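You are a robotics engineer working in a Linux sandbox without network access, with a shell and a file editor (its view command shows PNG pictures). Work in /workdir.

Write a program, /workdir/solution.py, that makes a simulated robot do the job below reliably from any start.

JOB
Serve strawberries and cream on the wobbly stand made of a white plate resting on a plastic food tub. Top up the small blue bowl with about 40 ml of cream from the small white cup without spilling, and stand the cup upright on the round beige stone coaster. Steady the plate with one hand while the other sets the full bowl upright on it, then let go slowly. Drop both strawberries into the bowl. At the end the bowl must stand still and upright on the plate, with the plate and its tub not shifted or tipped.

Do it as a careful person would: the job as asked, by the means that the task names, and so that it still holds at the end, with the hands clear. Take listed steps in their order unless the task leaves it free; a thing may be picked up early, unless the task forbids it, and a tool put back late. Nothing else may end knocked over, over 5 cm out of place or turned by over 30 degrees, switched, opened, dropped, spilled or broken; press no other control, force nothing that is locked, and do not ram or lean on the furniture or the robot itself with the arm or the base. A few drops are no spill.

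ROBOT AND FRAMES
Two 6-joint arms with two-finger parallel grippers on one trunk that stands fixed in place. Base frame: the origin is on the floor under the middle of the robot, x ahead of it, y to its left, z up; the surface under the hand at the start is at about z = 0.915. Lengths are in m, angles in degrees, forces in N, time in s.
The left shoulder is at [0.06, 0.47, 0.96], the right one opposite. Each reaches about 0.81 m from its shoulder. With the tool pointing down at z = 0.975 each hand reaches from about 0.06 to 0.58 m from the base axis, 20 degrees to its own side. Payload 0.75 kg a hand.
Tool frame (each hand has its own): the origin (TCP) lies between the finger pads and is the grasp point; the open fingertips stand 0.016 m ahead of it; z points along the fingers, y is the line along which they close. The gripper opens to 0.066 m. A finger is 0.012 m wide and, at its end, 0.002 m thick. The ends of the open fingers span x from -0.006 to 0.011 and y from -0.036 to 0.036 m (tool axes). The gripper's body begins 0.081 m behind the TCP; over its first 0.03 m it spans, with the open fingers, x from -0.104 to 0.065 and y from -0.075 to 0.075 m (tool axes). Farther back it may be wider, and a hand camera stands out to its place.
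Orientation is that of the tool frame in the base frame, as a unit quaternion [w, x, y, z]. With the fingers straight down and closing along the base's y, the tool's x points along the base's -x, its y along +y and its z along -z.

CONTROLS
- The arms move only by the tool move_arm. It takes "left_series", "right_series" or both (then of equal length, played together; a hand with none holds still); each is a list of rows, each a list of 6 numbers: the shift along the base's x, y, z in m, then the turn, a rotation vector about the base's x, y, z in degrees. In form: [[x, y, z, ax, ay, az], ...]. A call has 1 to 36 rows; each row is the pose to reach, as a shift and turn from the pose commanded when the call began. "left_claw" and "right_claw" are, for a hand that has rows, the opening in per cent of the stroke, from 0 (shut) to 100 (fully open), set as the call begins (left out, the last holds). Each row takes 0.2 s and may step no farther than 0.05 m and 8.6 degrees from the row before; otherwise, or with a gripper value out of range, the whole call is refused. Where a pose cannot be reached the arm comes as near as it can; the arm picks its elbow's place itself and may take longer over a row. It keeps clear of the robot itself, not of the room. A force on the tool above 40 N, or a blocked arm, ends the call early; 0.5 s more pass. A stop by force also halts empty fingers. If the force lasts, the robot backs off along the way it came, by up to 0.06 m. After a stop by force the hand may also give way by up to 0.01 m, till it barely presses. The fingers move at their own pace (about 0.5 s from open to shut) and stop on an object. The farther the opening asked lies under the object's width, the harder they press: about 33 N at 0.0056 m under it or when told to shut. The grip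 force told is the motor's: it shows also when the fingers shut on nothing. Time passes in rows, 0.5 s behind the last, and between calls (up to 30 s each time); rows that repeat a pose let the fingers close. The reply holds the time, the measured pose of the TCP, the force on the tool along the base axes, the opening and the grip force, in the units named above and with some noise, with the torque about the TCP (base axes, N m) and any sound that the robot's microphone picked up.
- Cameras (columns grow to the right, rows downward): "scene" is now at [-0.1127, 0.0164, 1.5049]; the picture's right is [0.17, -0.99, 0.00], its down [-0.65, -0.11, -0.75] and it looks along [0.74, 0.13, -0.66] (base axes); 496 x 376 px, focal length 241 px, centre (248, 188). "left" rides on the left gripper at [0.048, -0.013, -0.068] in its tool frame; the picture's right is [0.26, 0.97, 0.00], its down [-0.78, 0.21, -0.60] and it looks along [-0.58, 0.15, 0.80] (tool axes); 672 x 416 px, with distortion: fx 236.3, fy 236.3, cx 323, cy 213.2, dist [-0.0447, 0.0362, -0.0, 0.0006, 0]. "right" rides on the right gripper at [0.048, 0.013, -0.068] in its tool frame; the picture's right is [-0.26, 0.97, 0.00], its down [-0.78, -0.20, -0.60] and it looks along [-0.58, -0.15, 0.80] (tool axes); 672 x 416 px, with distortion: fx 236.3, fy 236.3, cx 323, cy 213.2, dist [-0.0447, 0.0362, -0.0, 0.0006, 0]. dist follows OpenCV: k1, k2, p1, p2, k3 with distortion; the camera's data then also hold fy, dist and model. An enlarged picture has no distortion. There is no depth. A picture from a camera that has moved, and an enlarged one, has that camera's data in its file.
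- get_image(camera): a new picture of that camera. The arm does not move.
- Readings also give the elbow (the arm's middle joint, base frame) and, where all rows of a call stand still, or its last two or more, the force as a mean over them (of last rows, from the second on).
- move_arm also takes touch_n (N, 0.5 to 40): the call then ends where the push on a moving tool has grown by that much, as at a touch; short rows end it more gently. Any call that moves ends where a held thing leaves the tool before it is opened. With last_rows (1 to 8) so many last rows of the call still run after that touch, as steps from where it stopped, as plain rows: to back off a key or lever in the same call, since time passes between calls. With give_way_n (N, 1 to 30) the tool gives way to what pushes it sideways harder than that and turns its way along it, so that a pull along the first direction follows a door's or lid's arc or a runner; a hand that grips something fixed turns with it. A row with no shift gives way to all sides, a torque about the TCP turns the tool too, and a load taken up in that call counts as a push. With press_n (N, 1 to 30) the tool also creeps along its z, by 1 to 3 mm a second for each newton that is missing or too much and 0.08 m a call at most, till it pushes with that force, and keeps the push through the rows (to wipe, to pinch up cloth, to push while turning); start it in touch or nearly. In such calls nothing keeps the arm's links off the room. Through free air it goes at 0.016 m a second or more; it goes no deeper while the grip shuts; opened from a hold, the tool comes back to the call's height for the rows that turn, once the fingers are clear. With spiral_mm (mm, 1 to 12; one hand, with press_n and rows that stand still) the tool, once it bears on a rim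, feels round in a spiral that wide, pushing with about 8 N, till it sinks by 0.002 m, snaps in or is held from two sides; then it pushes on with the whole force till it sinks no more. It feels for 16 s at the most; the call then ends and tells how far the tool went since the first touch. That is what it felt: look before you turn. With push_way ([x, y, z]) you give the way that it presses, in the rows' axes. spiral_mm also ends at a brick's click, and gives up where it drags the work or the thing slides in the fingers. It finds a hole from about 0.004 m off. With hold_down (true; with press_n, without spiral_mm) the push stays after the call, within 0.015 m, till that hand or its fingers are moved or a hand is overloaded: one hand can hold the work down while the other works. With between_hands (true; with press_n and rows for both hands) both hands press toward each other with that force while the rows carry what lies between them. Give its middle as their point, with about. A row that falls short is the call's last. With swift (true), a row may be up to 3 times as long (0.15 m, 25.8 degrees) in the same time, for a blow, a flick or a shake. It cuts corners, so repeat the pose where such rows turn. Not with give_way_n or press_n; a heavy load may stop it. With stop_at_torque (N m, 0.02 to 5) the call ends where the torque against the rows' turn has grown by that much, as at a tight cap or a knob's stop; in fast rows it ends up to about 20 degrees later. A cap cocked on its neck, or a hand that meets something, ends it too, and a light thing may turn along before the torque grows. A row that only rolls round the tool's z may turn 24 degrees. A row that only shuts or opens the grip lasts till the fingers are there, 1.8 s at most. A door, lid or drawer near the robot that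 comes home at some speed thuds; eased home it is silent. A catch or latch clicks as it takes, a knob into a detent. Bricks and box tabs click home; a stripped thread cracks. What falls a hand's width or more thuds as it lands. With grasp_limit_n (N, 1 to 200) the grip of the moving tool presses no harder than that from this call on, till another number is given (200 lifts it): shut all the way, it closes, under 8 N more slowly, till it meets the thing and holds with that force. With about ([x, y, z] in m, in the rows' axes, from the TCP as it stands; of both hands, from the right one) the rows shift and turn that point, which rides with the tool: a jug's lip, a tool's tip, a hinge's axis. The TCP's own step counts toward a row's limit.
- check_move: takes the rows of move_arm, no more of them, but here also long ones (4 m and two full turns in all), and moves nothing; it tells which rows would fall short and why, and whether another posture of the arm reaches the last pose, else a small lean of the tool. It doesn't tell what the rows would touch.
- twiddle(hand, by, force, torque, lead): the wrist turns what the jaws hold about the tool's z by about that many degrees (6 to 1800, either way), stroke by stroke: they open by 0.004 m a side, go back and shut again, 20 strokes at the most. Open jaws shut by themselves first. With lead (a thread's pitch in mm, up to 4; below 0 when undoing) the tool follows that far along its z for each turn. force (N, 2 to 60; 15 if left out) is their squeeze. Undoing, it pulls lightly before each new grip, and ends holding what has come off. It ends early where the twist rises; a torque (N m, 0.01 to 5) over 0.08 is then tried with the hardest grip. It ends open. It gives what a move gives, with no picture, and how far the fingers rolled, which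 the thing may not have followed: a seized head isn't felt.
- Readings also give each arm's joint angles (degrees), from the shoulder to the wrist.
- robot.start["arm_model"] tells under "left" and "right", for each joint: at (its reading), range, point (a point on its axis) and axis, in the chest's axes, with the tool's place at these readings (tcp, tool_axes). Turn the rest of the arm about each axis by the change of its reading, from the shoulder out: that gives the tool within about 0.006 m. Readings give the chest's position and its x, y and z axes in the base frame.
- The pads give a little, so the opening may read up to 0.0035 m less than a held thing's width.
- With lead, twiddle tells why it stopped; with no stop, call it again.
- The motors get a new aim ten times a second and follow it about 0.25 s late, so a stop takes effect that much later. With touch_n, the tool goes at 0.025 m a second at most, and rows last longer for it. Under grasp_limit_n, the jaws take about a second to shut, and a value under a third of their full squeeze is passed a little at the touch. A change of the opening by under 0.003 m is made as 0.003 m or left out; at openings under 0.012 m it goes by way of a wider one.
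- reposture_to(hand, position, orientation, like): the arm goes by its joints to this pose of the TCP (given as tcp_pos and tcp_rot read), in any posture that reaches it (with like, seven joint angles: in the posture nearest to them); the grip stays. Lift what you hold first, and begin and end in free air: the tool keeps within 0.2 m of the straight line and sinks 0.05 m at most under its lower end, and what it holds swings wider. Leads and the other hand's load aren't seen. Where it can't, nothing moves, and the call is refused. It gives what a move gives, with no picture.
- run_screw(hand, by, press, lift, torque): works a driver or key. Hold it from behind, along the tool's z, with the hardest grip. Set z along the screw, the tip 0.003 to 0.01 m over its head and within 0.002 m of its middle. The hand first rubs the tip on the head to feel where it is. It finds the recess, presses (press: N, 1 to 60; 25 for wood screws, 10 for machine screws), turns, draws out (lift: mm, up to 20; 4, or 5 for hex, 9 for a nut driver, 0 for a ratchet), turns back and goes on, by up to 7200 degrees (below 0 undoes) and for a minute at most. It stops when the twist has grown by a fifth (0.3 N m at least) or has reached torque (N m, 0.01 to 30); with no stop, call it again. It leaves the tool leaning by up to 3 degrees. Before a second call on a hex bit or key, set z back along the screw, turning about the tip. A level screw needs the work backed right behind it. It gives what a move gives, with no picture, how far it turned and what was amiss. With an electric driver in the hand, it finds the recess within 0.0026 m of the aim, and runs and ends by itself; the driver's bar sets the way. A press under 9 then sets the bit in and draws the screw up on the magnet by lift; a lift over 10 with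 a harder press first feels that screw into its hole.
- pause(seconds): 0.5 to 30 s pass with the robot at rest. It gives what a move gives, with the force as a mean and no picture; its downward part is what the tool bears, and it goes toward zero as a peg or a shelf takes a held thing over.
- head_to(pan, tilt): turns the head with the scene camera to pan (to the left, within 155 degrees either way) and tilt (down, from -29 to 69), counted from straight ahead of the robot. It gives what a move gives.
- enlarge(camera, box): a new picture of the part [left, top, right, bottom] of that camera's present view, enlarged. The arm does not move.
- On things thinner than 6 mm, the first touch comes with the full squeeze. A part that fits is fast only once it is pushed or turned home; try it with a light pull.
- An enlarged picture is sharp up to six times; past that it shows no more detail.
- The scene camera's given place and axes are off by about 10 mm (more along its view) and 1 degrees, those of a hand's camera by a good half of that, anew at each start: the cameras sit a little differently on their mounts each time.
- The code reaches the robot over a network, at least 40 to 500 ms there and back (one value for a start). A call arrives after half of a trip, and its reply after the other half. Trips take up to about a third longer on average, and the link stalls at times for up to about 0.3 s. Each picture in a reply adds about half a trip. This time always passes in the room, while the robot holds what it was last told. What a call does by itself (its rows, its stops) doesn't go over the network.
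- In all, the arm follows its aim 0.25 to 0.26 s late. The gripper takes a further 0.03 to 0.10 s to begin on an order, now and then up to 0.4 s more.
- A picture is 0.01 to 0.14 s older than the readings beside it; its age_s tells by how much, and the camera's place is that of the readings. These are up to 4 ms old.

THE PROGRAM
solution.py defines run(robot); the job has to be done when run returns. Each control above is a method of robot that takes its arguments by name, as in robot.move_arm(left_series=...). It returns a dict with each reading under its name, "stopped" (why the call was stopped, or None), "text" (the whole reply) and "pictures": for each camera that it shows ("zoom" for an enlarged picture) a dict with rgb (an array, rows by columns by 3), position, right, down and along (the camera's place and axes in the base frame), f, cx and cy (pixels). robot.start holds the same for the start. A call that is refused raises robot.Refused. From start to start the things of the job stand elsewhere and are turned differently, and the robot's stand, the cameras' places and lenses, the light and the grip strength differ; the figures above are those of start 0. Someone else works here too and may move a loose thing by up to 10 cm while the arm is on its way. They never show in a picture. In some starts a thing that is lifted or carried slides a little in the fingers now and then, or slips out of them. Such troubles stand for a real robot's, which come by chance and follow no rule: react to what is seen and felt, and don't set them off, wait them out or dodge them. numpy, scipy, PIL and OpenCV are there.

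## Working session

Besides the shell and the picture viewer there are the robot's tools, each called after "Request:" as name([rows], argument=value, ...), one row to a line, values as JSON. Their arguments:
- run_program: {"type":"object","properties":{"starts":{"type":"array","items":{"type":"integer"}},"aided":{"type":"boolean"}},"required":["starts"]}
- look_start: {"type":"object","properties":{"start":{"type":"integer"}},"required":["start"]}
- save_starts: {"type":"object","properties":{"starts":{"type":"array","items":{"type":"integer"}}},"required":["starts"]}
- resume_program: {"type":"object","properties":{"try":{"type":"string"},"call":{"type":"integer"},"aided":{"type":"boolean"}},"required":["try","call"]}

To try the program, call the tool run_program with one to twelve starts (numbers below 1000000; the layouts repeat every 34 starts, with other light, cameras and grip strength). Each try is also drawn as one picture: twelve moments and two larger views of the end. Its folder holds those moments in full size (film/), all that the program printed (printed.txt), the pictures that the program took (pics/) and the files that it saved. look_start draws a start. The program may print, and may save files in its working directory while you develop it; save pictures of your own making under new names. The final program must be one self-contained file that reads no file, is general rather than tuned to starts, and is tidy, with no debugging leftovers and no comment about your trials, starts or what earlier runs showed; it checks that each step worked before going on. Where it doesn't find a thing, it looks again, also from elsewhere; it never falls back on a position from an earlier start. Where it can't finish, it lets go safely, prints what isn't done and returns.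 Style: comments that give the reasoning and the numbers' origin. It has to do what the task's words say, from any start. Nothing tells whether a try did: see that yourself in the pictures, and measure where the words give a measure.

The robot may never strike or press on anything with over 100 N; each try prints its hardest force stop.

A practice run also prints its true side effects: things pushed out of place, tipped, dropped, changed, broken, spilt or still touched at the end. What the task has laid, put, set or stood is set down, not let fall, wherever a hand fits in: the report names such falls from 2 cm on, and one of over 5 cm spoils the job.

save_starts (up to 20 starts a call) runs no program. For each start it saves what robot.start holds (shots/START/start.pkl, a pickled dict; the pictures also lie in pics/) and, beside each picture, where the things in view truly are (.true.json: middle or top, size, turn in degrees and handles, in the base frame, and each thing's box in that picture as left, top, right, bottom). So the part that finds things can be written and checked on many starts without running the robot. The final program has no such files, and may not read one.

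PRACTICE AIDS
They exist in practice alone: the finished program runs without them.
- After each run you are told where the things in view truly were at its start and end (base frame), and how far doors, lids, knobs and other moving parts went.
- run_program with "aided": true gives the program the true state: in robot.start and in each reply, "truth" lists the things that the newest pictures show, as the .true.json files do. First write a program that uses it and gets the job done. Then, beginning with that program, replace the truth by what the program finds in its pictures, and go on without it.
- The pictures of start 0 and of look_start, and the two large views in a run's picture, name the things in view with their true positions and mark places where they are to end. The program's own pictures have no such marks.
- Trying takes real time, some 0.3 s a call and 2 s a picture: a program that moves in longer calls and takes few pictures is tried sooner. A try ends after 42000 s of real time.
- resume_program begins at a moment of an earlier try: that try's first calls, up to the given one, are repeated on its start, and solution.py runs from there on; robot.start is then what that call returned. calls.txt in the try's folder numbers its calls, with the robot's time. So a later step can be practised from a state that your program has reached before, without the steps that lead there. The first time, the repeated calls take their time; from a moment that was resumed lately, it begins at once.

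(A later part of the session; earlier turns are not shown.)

View /workdir/pics/a.png

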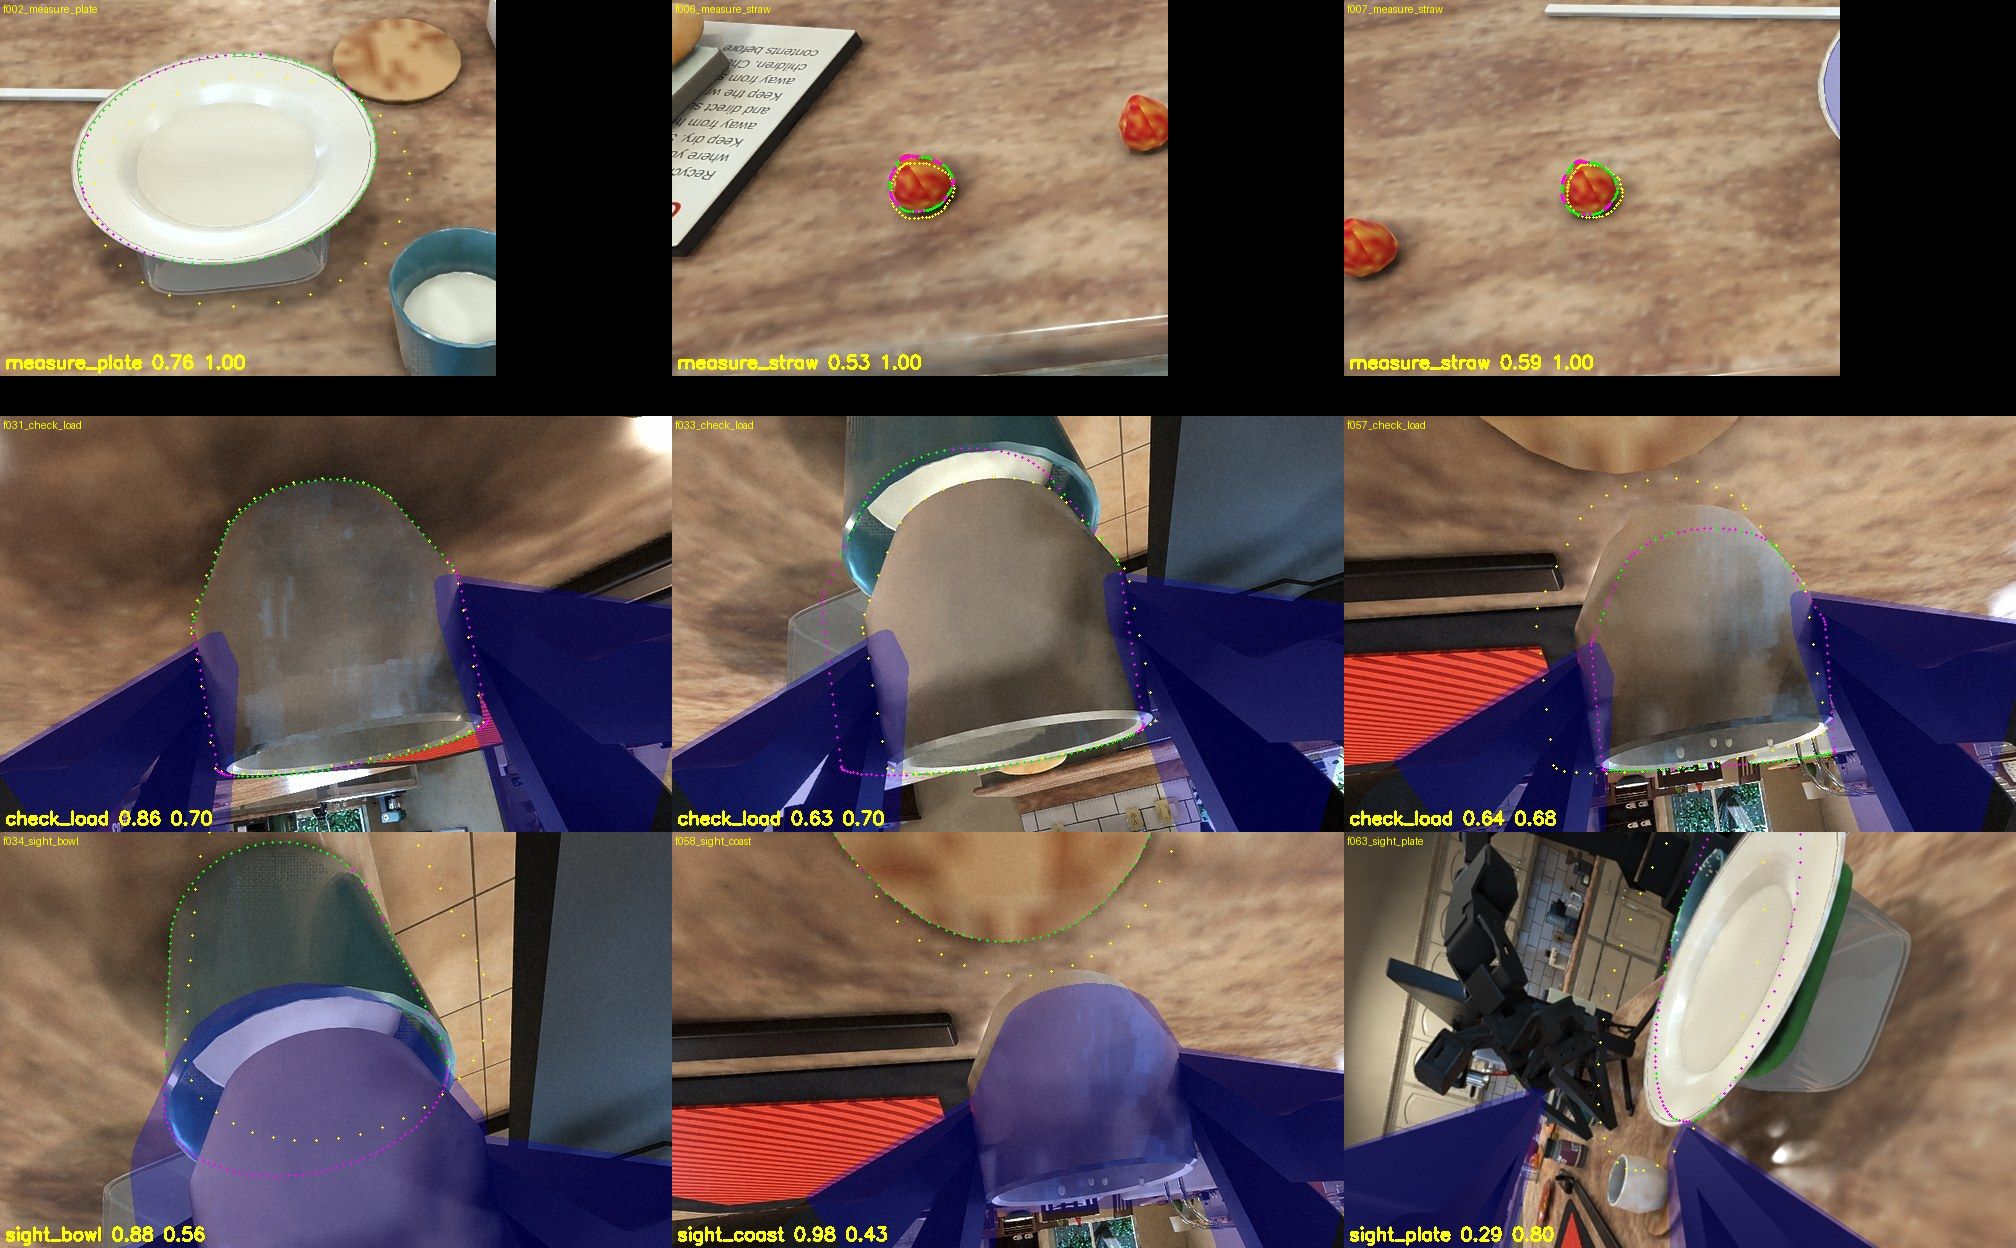

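```bash
cd /workdir; ls dev runs; wc -l dev/p*.py dev/wrap.py; cat dev/build.sh
```

```text
dev:
build.sh
c1.py
dbg.py
f1.py
f2.py
kin0.py
lay.py
m1.py
m2.pkl
m2.py
m3.py
m4.py
m5.py
m6.py
p1_geom.py
p2_vision.py
p3_robot.py
p4_map.py
p5_job.py
t1.py
t2.py
t3.py
v1.py
v2.py
v3.py
vis0.py
wrap.py

runs:
003_start3
004_start2
005_start2
006_start0
007_start0
007_start10
007_start12
007_start30
007_start5
007_start6
008_start16
009_start16
  235 dev/p1_geom.py
  387 dev/p2_vision.py
  256 dev/p3_robot.py
  139 dev/p4_map.py
  409 dev/p5_job.py
   86 dev/wrap.py
 1512 total
#!/bin/bash
# build.sh [final]
cd /workdir/dev
if [ "$1" = final ]; then cat p[1-5]_*.py > ../solution.py; else cat p[1-5]_*.py wrap.py > ../solution.py; fi
python3 -m py_compile ../solution.py && wc -l ../solution.py; rm -rf ../__pycache__
```

```bash
cd /workdir; cat dev/p1_geom.py
```

```text
"""Serve strawberries and cream on a plate that rests on a food tub.

The head camera maps the counter. A planner with a ball model of the arms picks
grasps and paths that clear what was seen, above all the television beside the
cup. The hands lie some millimetres and degrees from where they are read, so
every approach is steered by fitting the thing's outline in the hand's camera.
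The cream is measured by how far its level rises in the bowl.

Lengths are in metres; angles are in radians unless a name says otherwise.
"""
import copy

import cv2
import numpy as np
from scipy import ndimage
from scipy.spatial.transform import Rotation

X, Y, Z = 0, 1, 2
UP = np.array([0.0, 0.0, 1.0])
rad = np.radians
COUNTER = 0.915  # height of the work surface, from the job's description


class Trouble(Exception):
    """A step did not work out; the message says what was seen or felt."""


# ---------------------------------------------------------------- geometry

def turn(axis, angle):
    """Rotation matrices about a base axis, for any array of angles."""
    angle = np.asarray(angle, float)
    i, j = (axis + 1) % 3, (axis + 2) % 3
    m = np.zeros(angle.shape + (3, 3))
    m[..., axis, axis] = 1
    m[..., i, i] = m[..., j, j] = np.cos(angle)
    m[..., j, i] = np.sin(angle)
    m[..., i, j] = -np.sin(angle)
    return m


def spin(vector):
    return Rotation.from_rotvec(vector).as_matrix()


def spin_between(start, end):
    """Rotation vector, in base axes, that takes one orientation to another."""
    return Rotation.from_matrix(end @ flip(start)).as_rotvec()


def apply(rot, vector):
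    return (rot @ np.asarray(vector, float)[..., None])[..., 0]


def flip(rot):
    return np.swapaxes(rot, -1, -2)


def heading(azimuth):
    return turn(Z, azimuth)[..., X]


def bearing(vector):
    return np.arctan2(vector[..., Y], vector[..., X])


def apart(a, b):
    """Distance as seen from above."""
    return np.linalg.norm((a - b)[..., :2], axis=-1)


def aim(azimuth, pitch, roll=0.0):
    """Tool orientation: fingers toward the azimuth, pitched below level."""
    return turn(Z, azimuth) @ turn(Y, np.pi / 2 + pitch) @ turn(Z, roll)


def eased(count):
    """Fractions of a move that starts and ends gently, so cream won't slosh."""
    return (1 - np.cos(np.pi * np.arange(1, count + 1) / count)) / 2


# -------------------------------------------------------------- kinematics

# Link lengths as in robot.start["arm_model"]. The joints here are waist,
# shoulder, elbow, forearm roll, wrist bend and wrist roll, none mirrored.
SHOULDER = {"left": np.array([0.06, 0.47, 0.96]), "right": np.array([0.06, -0.47, 0.96])}
UPPER_ARM, FOREARM, HAND = 0.3058, 0.300, 0.1997
KINK = rad(11.23)  # the elbow sits this far ahead of the upper arm's line
# Inside the joint ranges; the elbow is also kept from straight and the wrist
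# from unbent, where small moves of the tool need large moves of the joints.
Q_LOW = rad([-110, -95, 20, -165, 10, -160])
Q_HIGH = rad([110, 70, 170, 165, 127, 160])
STROKE = 0.066
TIP = 0.016  # the fingertips stand this far ahead of the TCP


def forward(side, q):
    """Elbow, TCP and tool orientation for any array of joint angles."""
    q = np.moveaxis(np.asarray(q), -1, 0)
    waist = turn(Z, q[0])
    elbow = SHOULDER[side] + UPPER_ARM * (waist @ turn(Y, q[1] + KINK))[..., Z]
    forearm = waist @ turn(Y, q[1] + q[2])
    rot = forearm @ turn(Z, q[3]) @ turn(Y, q[4]) @ turn(Z, q[5])
    return elbow, elbow + FOREARM * forearm[..., Z] + HAND * rot[..., Z], rot


def inverse(side, tcp, rot):
    """Joint angles, elbow up; a pose out of reach gets a straight elbow."""
    wrist = tcp - HAND * rot[..., Z] - SHOULDER[side]
    square = np.sum(wrist ** 2, -1)
    bend = np.arccos(np.clip((square - UPPER_ARM ** 2 - FOREARM ** 2) / (2 * UPPER_ARM * FOREARM), -1, 1))
    lean = (np.arctan2(apart(wrist, 0), wrist[..., Z])
            - np.arctan2(FOREARM * np.sin(bend), UPPER_ARM + FOREARM * np.cos(bend)))
    m = flip(turn(Z, bearing(wrist)) @ turn(Y, lean + bend)) @ rot
    return np.stack([bearing(wrist), lean - KINK, bend + KINK, bearing(m[..., Z]),
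                     np.arccos(np.clip(m[..., Z, Z], -1, 1)), np.arctan2(m[..., Z, Y], -m[..., Z, X])], -1)


def hand_balls(side, opening):
    """Balls (x, y, z, radius) in the tool frame that cover the hand.

    Sizes follow the robot's description and pictures of the gripper. The
    first TIP_BALLS are the finger ends, which go close to things on purpose.
    """
    finger = [(0.003, 0.001, 0.011, 0.006), (0.003, 0.003, -0.004, 0.009), (0.001, 0.007, -0.022, 0.014),
              (-0.012, 0.012, -0.045, 0.016), (0.012, 0.012, -0.045, 0.016),
              (-0.014, 0.014, -0.066, 0.018), (0.014, 0.014, -0.066, 0.018)]
    fingers = [(x, sign * (opening / 2 + y), z, r) for x, y, z, r in finger for sign in (-1, 1)]
    rail = [(x, y, -0.088, 0.021) for x in (-0.012, 0.012) for y in np.linspace(-0.054, 0.054, 5)]
    cameras = [(0.048, -0.013 if side == "left" else 0.013, -0.068, 0.016),
               (-0.08, 0, -0.1, 0.031), (-0.045, 0, -0.11, 0.022)]
    wrist = [(0, 0, -0.12, 0.032), (0, 0, -0.16, 0.035), (0, 0, -0.2, 0.038)]
    return np.array(fingers + rail + cameras + wrist)


TIP_BALLS = 6
# Fraction of the way along the link, and radius.
FOREARM_BALLS = np.array([(0, 0.06), (0.15, 0.045), (0.3, 0.03), (0.42, 0.028), (0.54, 0.028),
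                          (0.66, 0.036), (0.78, 0.04), (0.89, 0.04)])
UPPER_ARM_BALLS = np.array([(0.3, 0.05), (0.55, 0.05), (0.8, 0.05)])


def arm_balls(side, q, hand):
    """Centres and radii, in the base frame, of the hand's and links' balls."""
    elbow, tcp, rot = forward(side, q)
    elbow, wrist = elbow[..., None, :], (tcp - HAND * rot[..., Z])[..., None, :]
    centres = np.concatenate([tcp[..., None, :] + hand[:, :3] @ flip(rot),
                              elbow + (wrist - elbow) * FOREARM_BALLS[:, :1],
                              SHOULDER[side] + (elbow - SHOULDER[side]) * UPPER_ARM_BALLS[:, :1]], -2)
    return centres, np.concatenate([hand[:, 3], FOREARM_BALLS[:, 1], UPPER_ARM_BALLS[:, 1]])


# ---------------------------------------------------------------- planning
# An obstacle is a function that gives, for balls, the gap to it as a multiple
# of the margin wanted there: 1 is just enough "room", 0 is touching.

def block(origin, low, high, margin):
    middle, half = np.add(low, high) / 2, np.subtract(high, low) / 2

    def room(centres, radii):
        out = np.abs(centres - origin - middle) - half
        return (np.linalg.norm(np.maximum(out, 0), axis=-1) + np.minimum(out.max(-1), 0) - radii) / margin
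    return room


def post(foot, radius, height, margin):
    def room(centres, radii):
        side = apart(centres, foot) - radius
        above = np.abs(centres[..., Z] - foot[Z] - height / 2) - height / 2
        inside = np.minimum(np.maximum(side, above), 0)
        return (np.hypot(np.maximum(side, 0), np.maximum(above, 0)) + inside - radii) / margin
    return room


def ball_cluster(others, other_radii, margin):
    def room(centres, radii):
        square = np.sum(centres ** 2, -1)[..., None] - 2 * centres @ others.T + np.sum(others ** 2, -1)
        return ((np.sqrt(np.maximum(square, 0)) - other_radii).min(-1) - radii) / margin
    return room


def counter_top(margin):
    return lambda centres, radii: (centres[..., Z] - radii - COUNTER) / margin


def sparing(obstacle, count=TIP_BALLS):
    """The same obstacle, but free to the hand's first balls."""
    return lambda centres, radii: obstacle(centres[..., count:, :], radii[count:])


def rooms(side, q, hand, obstacles):
    """Room to each obstacle and, last, to the joint limits (margin 8 degrees)."""
    centres, radii = arm_balls(side, q, hand)
    joints = np.minimum(q - Q_LOW, Q_HIGH - q).min(-1) / rad(8)
    return np.stack([obstacle(centres, radii).min(-1) for obstacle in obstacles] + [joints], -1)


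def merit(room):
    """Zero where all margins are kept with half as much again to spare."""
    return -np.sum(np.maximum(1.5 - room, 0) ** 2 + 8 * np.maximum(0.9 - room, 0) ** 2, -1)


LEAST_ROOM = 0.4  # less than this is within the errors of map and arm


def plan(side, start, goal, spread, joints_of, hand, obstacles):
    """A smooth path from start to goal, as a function of the fraction done.

    The path is a cubic curve through whatever space joints_of maps to joint
    angles. Its two bulges are searched by the cross-entropy method.
    """
    def curve(bulges, t):
        t = t[:, None]
        return (start + (goal - start) * t + 3 * t * (1 - t) ** 2 * bulges[..., :1, :]
                + 3 * t ** 2 * (1 - t) * bulges[..., 1:, :])

    random = np.random.default_rng(0)
    for widening in (1, 2, 3):
        mean, width = np.zeros((2, len(start))), np.tile(spread, (2, 1)) * widening
        best = mean
        for _ in range(9):
            tries = np.concatenate([best[None], random.normal(mean, width, (24 * widening + 16,) + mean.shape)])
            q = joints_of(curve(tries, np.linspace(0, 1, 24)))
            steps = np.diff(q, axis=1)
            cost = (np.sum(steps ** 2 * [2, 2, 2, 0.5, 0.5, 0.3], axis=(1, 2))
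                    - merit(rooms(side, q, hand, obstacles)).mean(1))
            elite = tries[np.argsort(cost)[:8]]
            best, mean, width = elite[0], elite.mean(0), 0.35 * width + 0.7 * elite.std(0)
        q = joints_of(curve(best, np.linspace(0, 1, 80)))
        room = rooms(side, q, hand, obstacles)
        # A path can't have more room than its own ends have.
        needed = np.minimum(LEAST_ROOM, np.minimum(room[0], room[-1]) - 0.15)
        if np.all(room >= needed) and np.abs(np.diff(q, axis=0)).max() < rad(12):
            return lambda t: joints_of(curve(best, t))
    raise Trouble(f"no free way for the {side} arm")
```

```bash
cd /workdir; cat dev/p2_vision.py
```

```text
# ------------------------------------------------------------------ vision

# Colour measures, as weights on the logarithms of red, green and blue. Their
# steps across an edge do not depend on exposure or colour cast.
LIGHT = (0.33, 0.34, 0.33)
DARK = (-0.2, -0.2, -0.2)
WHITE = (0, 0, 1)
COOL = (-1, 0, 1)
TEAL = (-1, 0.5, 0.5)
RED = (0.6, -0.3, -0.3)
BEIGE = (-0.6, 2.4, -1.4)


class View:
    """An undistorted picture and the place of its camera."""

    def __init__(self, picture):
        self.rgb = picture["rgb"]
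        self.logs = np.log(cv2.GaussianBlur(self.rgb.astype(np.float32), (0, 0), 0.8) + 12)
        self.eye = np.array(picture["position"], float)
        self.axes = Rotation.from_matrix([picture[k] for k in ("right", "down", "along")]).as_matrix()
        self.focal = picture["f"]
        self.centre = np.array([picture["cx"], picture["cy"]]) - 0.5
        self.size = np.array(self.rgb.shape[1::-1])
        self.covered = np.zeros(self.rgb.shape[:2], np.uint8)  # where the robot is in the way
        self.measures = {}

    def placed(self, eye, axes):
        view = copy.copy(self)
        view.eye, view.axes = eye, axes
        return view

    def moved(self, change, pivot):
        """The camera shifted by change[:3] and turned by change[3:] about the pivot."""
        rot = spin(change[3:])
        return self.placed(pivot + change[:3] + rot @ (self.eye - pivot), self.axes @ rot.T)

    def depth(self, points):
        return (points - self.eye) @ self.axes[Z]

    def project(self, points):
        local = (points - self.eye) @ self.axes.T
        return local[..., :2] / np.maximum(local[..., 2:], 1e-3) * self.focal + self.centre

    def measure(self, weights):
        if weights not in self.measures:
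            self.measures[weights] = self.logs @ np.float32(weights)
        return self.measures[weights]

    def shows(self, pixels):
        inside = np.all((pixels > 2) & (pixels < self.size - 3), -1)
        return inside & (sample(self.covered, pixels, order=0) == 0)

    def cover(self, points, border):
        """Mark the hull of these points, and a border round it, as hidden."""
        points = points[self.depth(points) > 0.005]
        if len(points) > 2:
            hull = cv2.convexHull(np.clip(self.project(points), -2e4, 2e4).astype(np.int32))
            width = 2 * border * self.focal / np.median(self.depth(points))
            cv2.fillConvexPoly(self.covered, hull, 1)
            cv2.polylines(self.covered, [hull], True, 1, int(np.clip(width, 1, 100)))

    def cover_balls(self, centres, radii):
        depths = self.depth(centres)
        for pixel, depth, radius in zip(self.project(centres), depths, radii):
            if depth > 0.1:
                cv2.circle(self.covered, tuple(int(v) for v in pixel), int(radius * self.focal / depth), 1, -1)


def sample(image, pixels, order=1):
    return ndimage.map_coordinates(image, [pixels[..., 1], pixels[..., 0]], order=order, mode="nearest")


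# An edge is (colour measure, points, tangents, outward directions); the
# measure is higher on its inner side. A model is a function that gives the
# edges which show from an eye's place.

def segment(colour, start, end, outward, count):
    start, end = np.array(start, float), np.array(end, float)
    return (colour, np.linspace(start, end, count), np.tile(end - start, (count, 1)), np.tile(outward, (count, 1)))


def arc(colour, radius, height, angles, inward=False):
    out = heading(angles)
    return colour, out * radius + UP * height, heading(angles + np.pi / 2), -out if inward else out


class Round:
    """An upright round thing, given by (radius, height) pairs from its foot up."""

    def __init__(self, name, profile, colour, rim=None):
        self.name, self.profile, self.colour = name, np.array(profile), colour
        self.rim = rim  # inner radius of a rim that shows as a light ring
        self.radius = self.profile[:, 0].max()
        self.top_radius, self.height = profile[-1]
        self.size = np.hypot(self.radius, self.height / 2)

    def edges(self, eye, spacing=None):
        """The outline: it runs where faces toward the eye meet faces away from it."""
        count = int(2 * np.pi * self.radius / spacing) if spacing else 96
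        angles = bearing(eye) + 2 * np.pi * np.arange(count) / count
        facing = np.full(count, eye[Z] < 0)
        edges = []
        for (r0, z0), (r1, z1) in zip(self.profile[:-1], self.profile[1:]):
            flare = (r1 - r0) / (z1 - z0)
            limit = (r0 + flare * (eye[Z] - z0)) / max(apart(eye, 0), 1e-6)
            below, facing = facing, np.cos(angles - bearing(eye)) > limit
            if abs(limit) < 1:
                steps = max(1, int((z1 - z0) * count / (2 * np.pi * self.radius)))
                ends = [np.array([r0, 0, z0]) + np.array([r1 - r0, 0, z1 - z0]) * f
                        for f in (0.45 / steps, 1 - 0.5 / steps)]
                for rot in turn(Z, bearing(eye) + np.array([-1, 1]) * np.arccos(limit)):
                    edges.append(segment(self.colour, rot @ ends[0], rot @ ends[1], rot @ [1, 0, -flare], steps))
            edges.append(self.crease(r0, z0, angles[facing != below], eye))
        from_above = eye[Z] > self.height
        if self.rim and eye[Z] > self.height + 0.15 * apart(eye, 0):
            edges.append(arc(LIGHT, self.top_radius, self.height, angles))
            edges.append(arc(LIGHT, self.rim, self.height, angles, inward=True))
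        else:
            edges.append(self.crease(self.top_radius, self.height, angles[facing != from_above], eye))
        return edges

    def crease(self, radius, height, angles, eye):
        colour, points, tangents, _ = arc(self.colour, radius, height, angles)
        return colour, points, tangents, points - UP * self.height / 2

    def at(self, foot, rot=np.eye(3)):
        return lambda eye: [(colour, foot + points @ rot.T, tangents @ rot.T, outward @ rot.T)
                            for colour, points, tangents, outward in self.edges((eye - foot) @ rot)]

    def surface(self, foot, rot=np.eye(3)):
        rings = [arc(None, r, z, np.arange(24) * np.pi / 12)[1] for r, z in self.profile]
        return foot + np.concatenate(rings) @ rot.T


# The things' shapes, measured by fitting these outlines to close pictures.
CUP = Round("cup", [(0.022, 0), (0.030, 0.020), (0.028, 0.050)], COOL, rim=0.0248)
BOWL = Round("bowl", [(0.0357, 0), (0.0437, 0.060)], TEAL)
COASTER = Round("coaster", [(0.049, 0.006), (0.049, 0.007)], BEIGE)
PLATE = Round("plate", [(0.092, 0.0165), (0.092, 0.0195)], WHITE)
BERRY = Round("strawberry", [(0.009, 0), (0.0155, 0.008), (0.016, 0.015), (0.0125, 0.025), (0.004, 0.036)], RED)
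TUB_HEIGHT = 0.063  # with its lid; the plate's foot is this far above the counter
TUB_RADIUS = 0.082  # to the lid's corners
PLATE_FLOOR = 0.0065  # above the plate's foot
FLANGE_SLOPE = rad(11)
BOWL_FLARE = np.arctan2(BOWL.top_radius - BOWL.profile[0, 0], BOWL.height)
BOWL_WALL = 0.002


def television_edges(corner):
    """Left and lower edge of the screen; corner is on the counter below them."""
    return lambda eye: [
        segment(DARK, corner + [0.012, 0, 0.07], corner + [0.012, 0, 0.2], [0, 1, 0], 25),
        segment(DARK, corner + [-0.012, -0.004, 0.04], corner + [-0.012, -0.2, 0.04], -UP, 25)]


def television_blocks(corner, leeway):
    """Screen, power button, the bulge on its back and its left foot, measured in pictures."""
    return [block(corner, [-0.014, -0.58, 0.04], [0.014, 0.003, 0.362], 0.028 + leeway),
            block(corner, [-0.008, 0, 0.08], [0.008, 0.012, 0.1], 0.028 + leeway),
            block(corner, [-0.047, -0.50, 0.055], [0, -0.08, 0.228], 0.028 + leeway),
            block(corner, [-0.097, -0.04, 0], [0.097, -0.008, 0.016], 0.015 + leeway),
            block(corner, [-0.055, -0.05, 0], [0.055, -0.02, 0.045], 0.015 + leeway)]


def finger_corners(sign, opening):
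    """Corners of a finger's end, and the directions of its long edges."""
    y = sign * opening / 2
    return (np.array([0.0083, y, TIP]), np.array([-0.0014, y, TIP]),
            np.array([0.214, sign * 0.42, -1]), np.array([-0.34, sign * 0.09, -1]))


def finger_edges(opening):
    edges = []
    for sign in (-1, 1):
        near, far, outer, inner = finger_corners(sign, opening)
        back = near + [0, sign * 0.002, 0]
        edges += [segment(DARK, back + 0.002 * outer, back + 0.014 * outer, [1, 0.3 * sign, 0.5], 10),
                  segment(DARK, 0.85 * near + 0.15 * far, 0.15 * near + 0.85 * far, [0, -sign, 0], 8),
                  segment(DARK, far + 0.002 * inner, far + 0.014 * inner, [0, -sign, 0], 10)]
    return lambda eye: edges


def finger_hull(sign, opening):
    near, far, outer, inner = finger_corners(sign, opening)
    inner_face = [1, 0, 1]
    return np.array([near, far, near + [0, sign * 0.002, 0], near + 0.05 * outer, far + 0.07 * inner,
                     near + 0.05 * outer * inner_face, far + 0.07 * inner * inner_face])


def trace(view, model):
    """The model's points that show: colours, places, pixels and outward normals."""
    edges = model(view.eye)
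    colours = np.concatenate([np.tile(edge[0], (len(edge[1]), 1)) for edge in edges])
    points, tangents, outward = (np.concatenate([edge[k] for edge in edges]) for k in (1, 2, 3))
    pixels = view.project(points)
    along = view.project(points + 1e-4 * tangents) - pixels
    normals = along[:, ::-1] * [1, -1] / (np.linalg.norm(along, axis=1, keepdims=True) + 1e-12)
    normals *= np.sign(np.sum(normals * (view.project(points + 1e-4 * outward) - pixels), 1))[:, None]
    ahead = view.depth(points) > 0.02
    return colours[ahead], points[ahead], pixels[ahead], normals[ahead]


def colour_at(view, colours, pixels):
    """Each point's own colour measure; points run along the first axis."""
    values = np.zeros(pixels.shape[:-1])
    for colour in np.unique(colours, axis=0):
        rows = np.all(colours == colour, 1)
        values[rows] = sample(view.measure(tuple(colour)), pixels[rows])
    return values


def match_outline(view, colours, pixels, normals, reach, gap):
    """Where the outline, shifted up to reach and scaled a little, has most contrast."""
    steps = np.arange(-reach, reach + gap, gap)
    shifts = np.stack(np.meshgrid(steps, steps), -1).reshape(-1, 2)
    shifts = shifts[np.linalg.norm(shifts, axis=1) <= reach + gap / 2]
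    some = slice(None, None, 1 + len(pixels) // 110)
    middle = pixels.mean(0)
    best = (-np.inf, pixels)
    for scale in 1.04 ** np.array([0, -1, 1, -2, 2, -3, 3, -4, 4]):
        scaled = middle + (pixels - middle) * scale
        spots, across = scaled[some, None] + shifts, gap * normals[some, None]
        contrast = colour_at(view, colours[some], spots - across) - colour_at(view, colours[some], spots + across)
        score = (np.clip(contrast, -0.1, 0.15) * view.shows(spots)).mean(0)
        if score.max() > best[0]:
            best = (score.max(), scaled + shifts[score.argmax()])
    return best[1]


def nearest_edges(view, colours, pixels, normals, reach, per_mm):
    """Distance along each normal to a falling edge, and whether there is one."""
    line = int(3 + 1.2 * per_mm)  # half the width, in samples, of the painted line on the plate's rim
    offsets = np.arange(-int(2 * reach) - 3 - 2 * line, int(2 * reach) + 4 + 2 * line) / 2
    spots = pixels[:, None] + normals[:, None] * offsets[:, None]
    along = normals[:, None, ::-1] * [1, -1]
    profile = sum(colour_at(view, colours, spots + k * along) for k in (-1, 0, 1)) / 3
    on_plate = np.all(colours == WHITE, 1)
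    profile[on_plate] = ndimage.grey_closing(profile, (1, 2 * line + 1))[on_plate]
    profile = profile[:, 2 * line:-2 * line]
    fall = profile[:, :-4] - profile[:, 4:]
    before, here, after = fall[:, :-2], fall[:, 1:-1], fall[:, 2:]
    offsets = offsets[2 * line + 3:-2 * line - 3]
    peaks = (here >= before) & (here > after) & (here > 0.015)
    # Strength counts, but a faint edge close by beats a strong one far off.
    score = peaks * np.sqrt(np.clip(here, 0, 0.3)) * np.exp(-0.8 * (offsets / reach) ** 2)
    pick = np.arange(len(pixels)), score.argmax(1)
    a, b, c = before[pick], here[pick], after[pick]
    distance = offsets[pick[1]] + 0.25 * (a - c) / np.minimum(a - 2 * b + c, -1e-9) * peaks[pick]
    return distance, peaks[pick] & view.shows(pixels + normals * distance[:, None])


class Fit:
    """Fits a camera's place to a model's edges: one step of a Kalman filter.

    view_of maps a parameter vector to a placed view; mean and cov are what was
    known of it before. The outline is first sought within `search` pixels.
    Afterwards `support` is the share of the `seen` points that lie on an edge.
    """

    def __init__(self, view_of, model, mean, cov, search):
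        self.view_of, self.model, self.prior, self.prior_info = view_of, model, mean, np.linalg.inv(cov)
        self.mean, self.cov, self.support, self.seen = mean, cov, 0.0, 0.0
        view = view_of(mean)
        colours, points, pixels, normals = trace(view, model)
        if len(points) < 12:
            return
        per_mm = 1e-3 * view.focal / np.median(view.depth(points))
        gap = max(1.5, 1.3 * per_mm, search / 22)
        self.noise = max(0.4, 0.25 * per_mm)  # pixels; the shapes are true to about 0.25 mm
        if search:
            targets = match_outline(view, colours, pixels, normals, search, gap)
            shown = view.shows(targets)
            self.solve(points[shown], targets[shown], normals[shown], 2 * gap)
        fine = max(1.5, 0.6 * per_mm)
        for reach in np.geomspace(2.2 * gap, fine, 6):
            view = view_of(self.mean)
            colours, points, pixels, normals = trace(view, model)
            distance, found = nearest_edges(view, colours, pixels, normals, reach, per_mm)
            if found.sum() < 10:
                return
            self.solve(points[found], (pixels + normals * distance[:, None])[found], normals[found], reach / 3)
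        shown = view.shows(pixels)
        self.seen = shown.mean()
        self.support = np.sum(found & shown & (np.abs(distance) < 0.7 * fine)) / max(shown.sum(), 1)

    def solve(self, points, targets, normals, tolerance):
        def misses(x):
            return np.sum((self.view_of(x).project(points) - targets) * normals, 1)

        for _ in range(3):
            miss = misses(self.mean)
            slope = np.stack([(misses(self.mean + 1e-6 * e) - miss) / 1e-6 for e in np.eye(len(self.mean))], 1)
            # Neighbouring points err alike, so only every fourth counts as news.
            weight = 0.25 / self.noise ** 2 / (1 + (miss / tolerance) ** 2)
            self.cov = np.linalg.inv(self.prior_info + slope.T @ (slope * weight[:, None]))
            self.mean = self.mean - self.cov @ (self.prior_info @ (self.mean - self.prior) + slope.T @ (weight * miss))

    def holds(self, support, seen=0.35):
        return self.support >= support and self.seen >= seen


def spread(*sigmas):
    return np.diag(np.square(sigmas))


def fit_on_counter(view, model, search):
    """The fit of a thing that stands upright at a known height; it gives the shift in x and y."""
    return Fit(lambda x: view.placed(view.eye - [x[0], x[1], x[2]], view.axes), model,
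               np.zeros(3), spread(0.03, 0.03, 0.0015), search)


def band(values, low, high, soft):
    return np.clip((values - low) / soft + 0.5, 0, 1) * np.clip((high - values) / soft + 0.5, 0, 1)


def counter_grid(height, step):
    """Places on the part of the counter that the arms can reach."""
    x, y = np.meshgrid(np.arange(0.24, 0.86, step), np.arange(-0.66, 0.66, step), indexing="ij")
    return np.stack([x, y, np.full_like(x, height)], -1)


def likeness(view, thing):
    """How much each pixel looks like the thing, from 0 to 1.

    Colours are taken against the counter's own, which removes exposure and
    colour cast. The bands enclose what the things showed in varied light.
    """
    pixels = view.project(counter_grid(COUNTER, 0.02).reshape(-1, 3))
    logs = np.stack([sample(view.logs[..., k], pixels[view.shows(pixels)]) for k in range(3)], -1)
    logs = logs[logs.mean(1) > np.median(logs.mean(1)) - 0.3]
    red, green, blue = np.moveaxis(view.logs - np.median(logs, 0), -1, 0)
    light, warm, yellow = (red + green + blue) / 3, red - blue, green - (red + blue) / 2
    if thing is PLATE:
        return band(light, 0.08, 9, 0.1) * band(warm, -9, -0.16, 0.1)
    if thing is CUP:
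        return band(light, -0.45, 9, 0.2) * band(warm, -0.5, -0.12, 0.08)
    if thing is BOWL:
        return band(light, -1.3, 0, 0.2) * band(warm, -9, -0.35, 0.15) * band(yellow, 0.04, 9, 0.04)
    if thing is COASTER:
        return band(light, -0.3, 9, 0.2) * band(warm, -0.12, 0.45, 0.08) * band(yellow, 0.028, 9, 0.03)
    if thing is BERRY:
        return band(warm, 0.5, 9, 0.3) * band(light, -1.2, 9, 0.2)
    return band(light, -9, -1.1, 0.4)  # the television


def peaks(grid, score, least, separation, count):
    found = []
    score = score.copy()
    while len(found) < count and score.max() > least:
        found.append(grid.reshape(-1, 3)[score.argmax()])
        score[apart(grid, found[-1]) < separation] = -1
    return found


def candidates(view, thing, height):
    """Likely feet of the thing: its colour inside its outline, and not around it."""
    like = cv2.GaussianBlur(likeness(view, thing).astype(np.float32), (0, 0), 0.7)
    feet = counter_grid(height, 0.008)
    eye = view.eye - feet.mean((0, 1))
    edges = thing.edges(np.array([apart(eye, 0), 0, eye[Z]]), thing.radius / 4)
    outline = np.concatenate([edge[1] for edge in (edges[:-1] if thing.rim else edges)])
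    middle = UP * thing.profile[:, 1].mean()
    to_eye = flip(turn(Z, bearing(view.eye - feet)))

    def share(scale):
        pixels = view.project(feet[..., None, :] + (middle + (outline - middle) * scale) @ to_eye)
        return (sample(like, pixels) * view.shows(pixels)).mean(-1)

    border = 0.008 / thing.radius
    score = (share(1 - min(border, 0.35)) + share(0.6)) / 2 - share(1 + 1.4 * border)
    return peaks(feet, score, 0.15, 0.035, 4)


def television_corner(view):
    """The screen's lower left corner: dark right of and above it, light around it."""
    like = likeness(view, None)
    corners = counter_grid(COUNTER, 0.006)
    score = 1.0
    for _, points, _, outward in television_edges(np.zeros(3))(view.eye):
        inner, outer = (sample(like, view.project(corners[..., None, :] + (points + k * outward)[::2]))
                        for k in (-0.012, 0.012))
        score = score * np.maximum(inner - outer, 0).mean(-1)
    found = peaks(corners, score, 0.2, 0.05, 1)
    return found[0] if found else None
```

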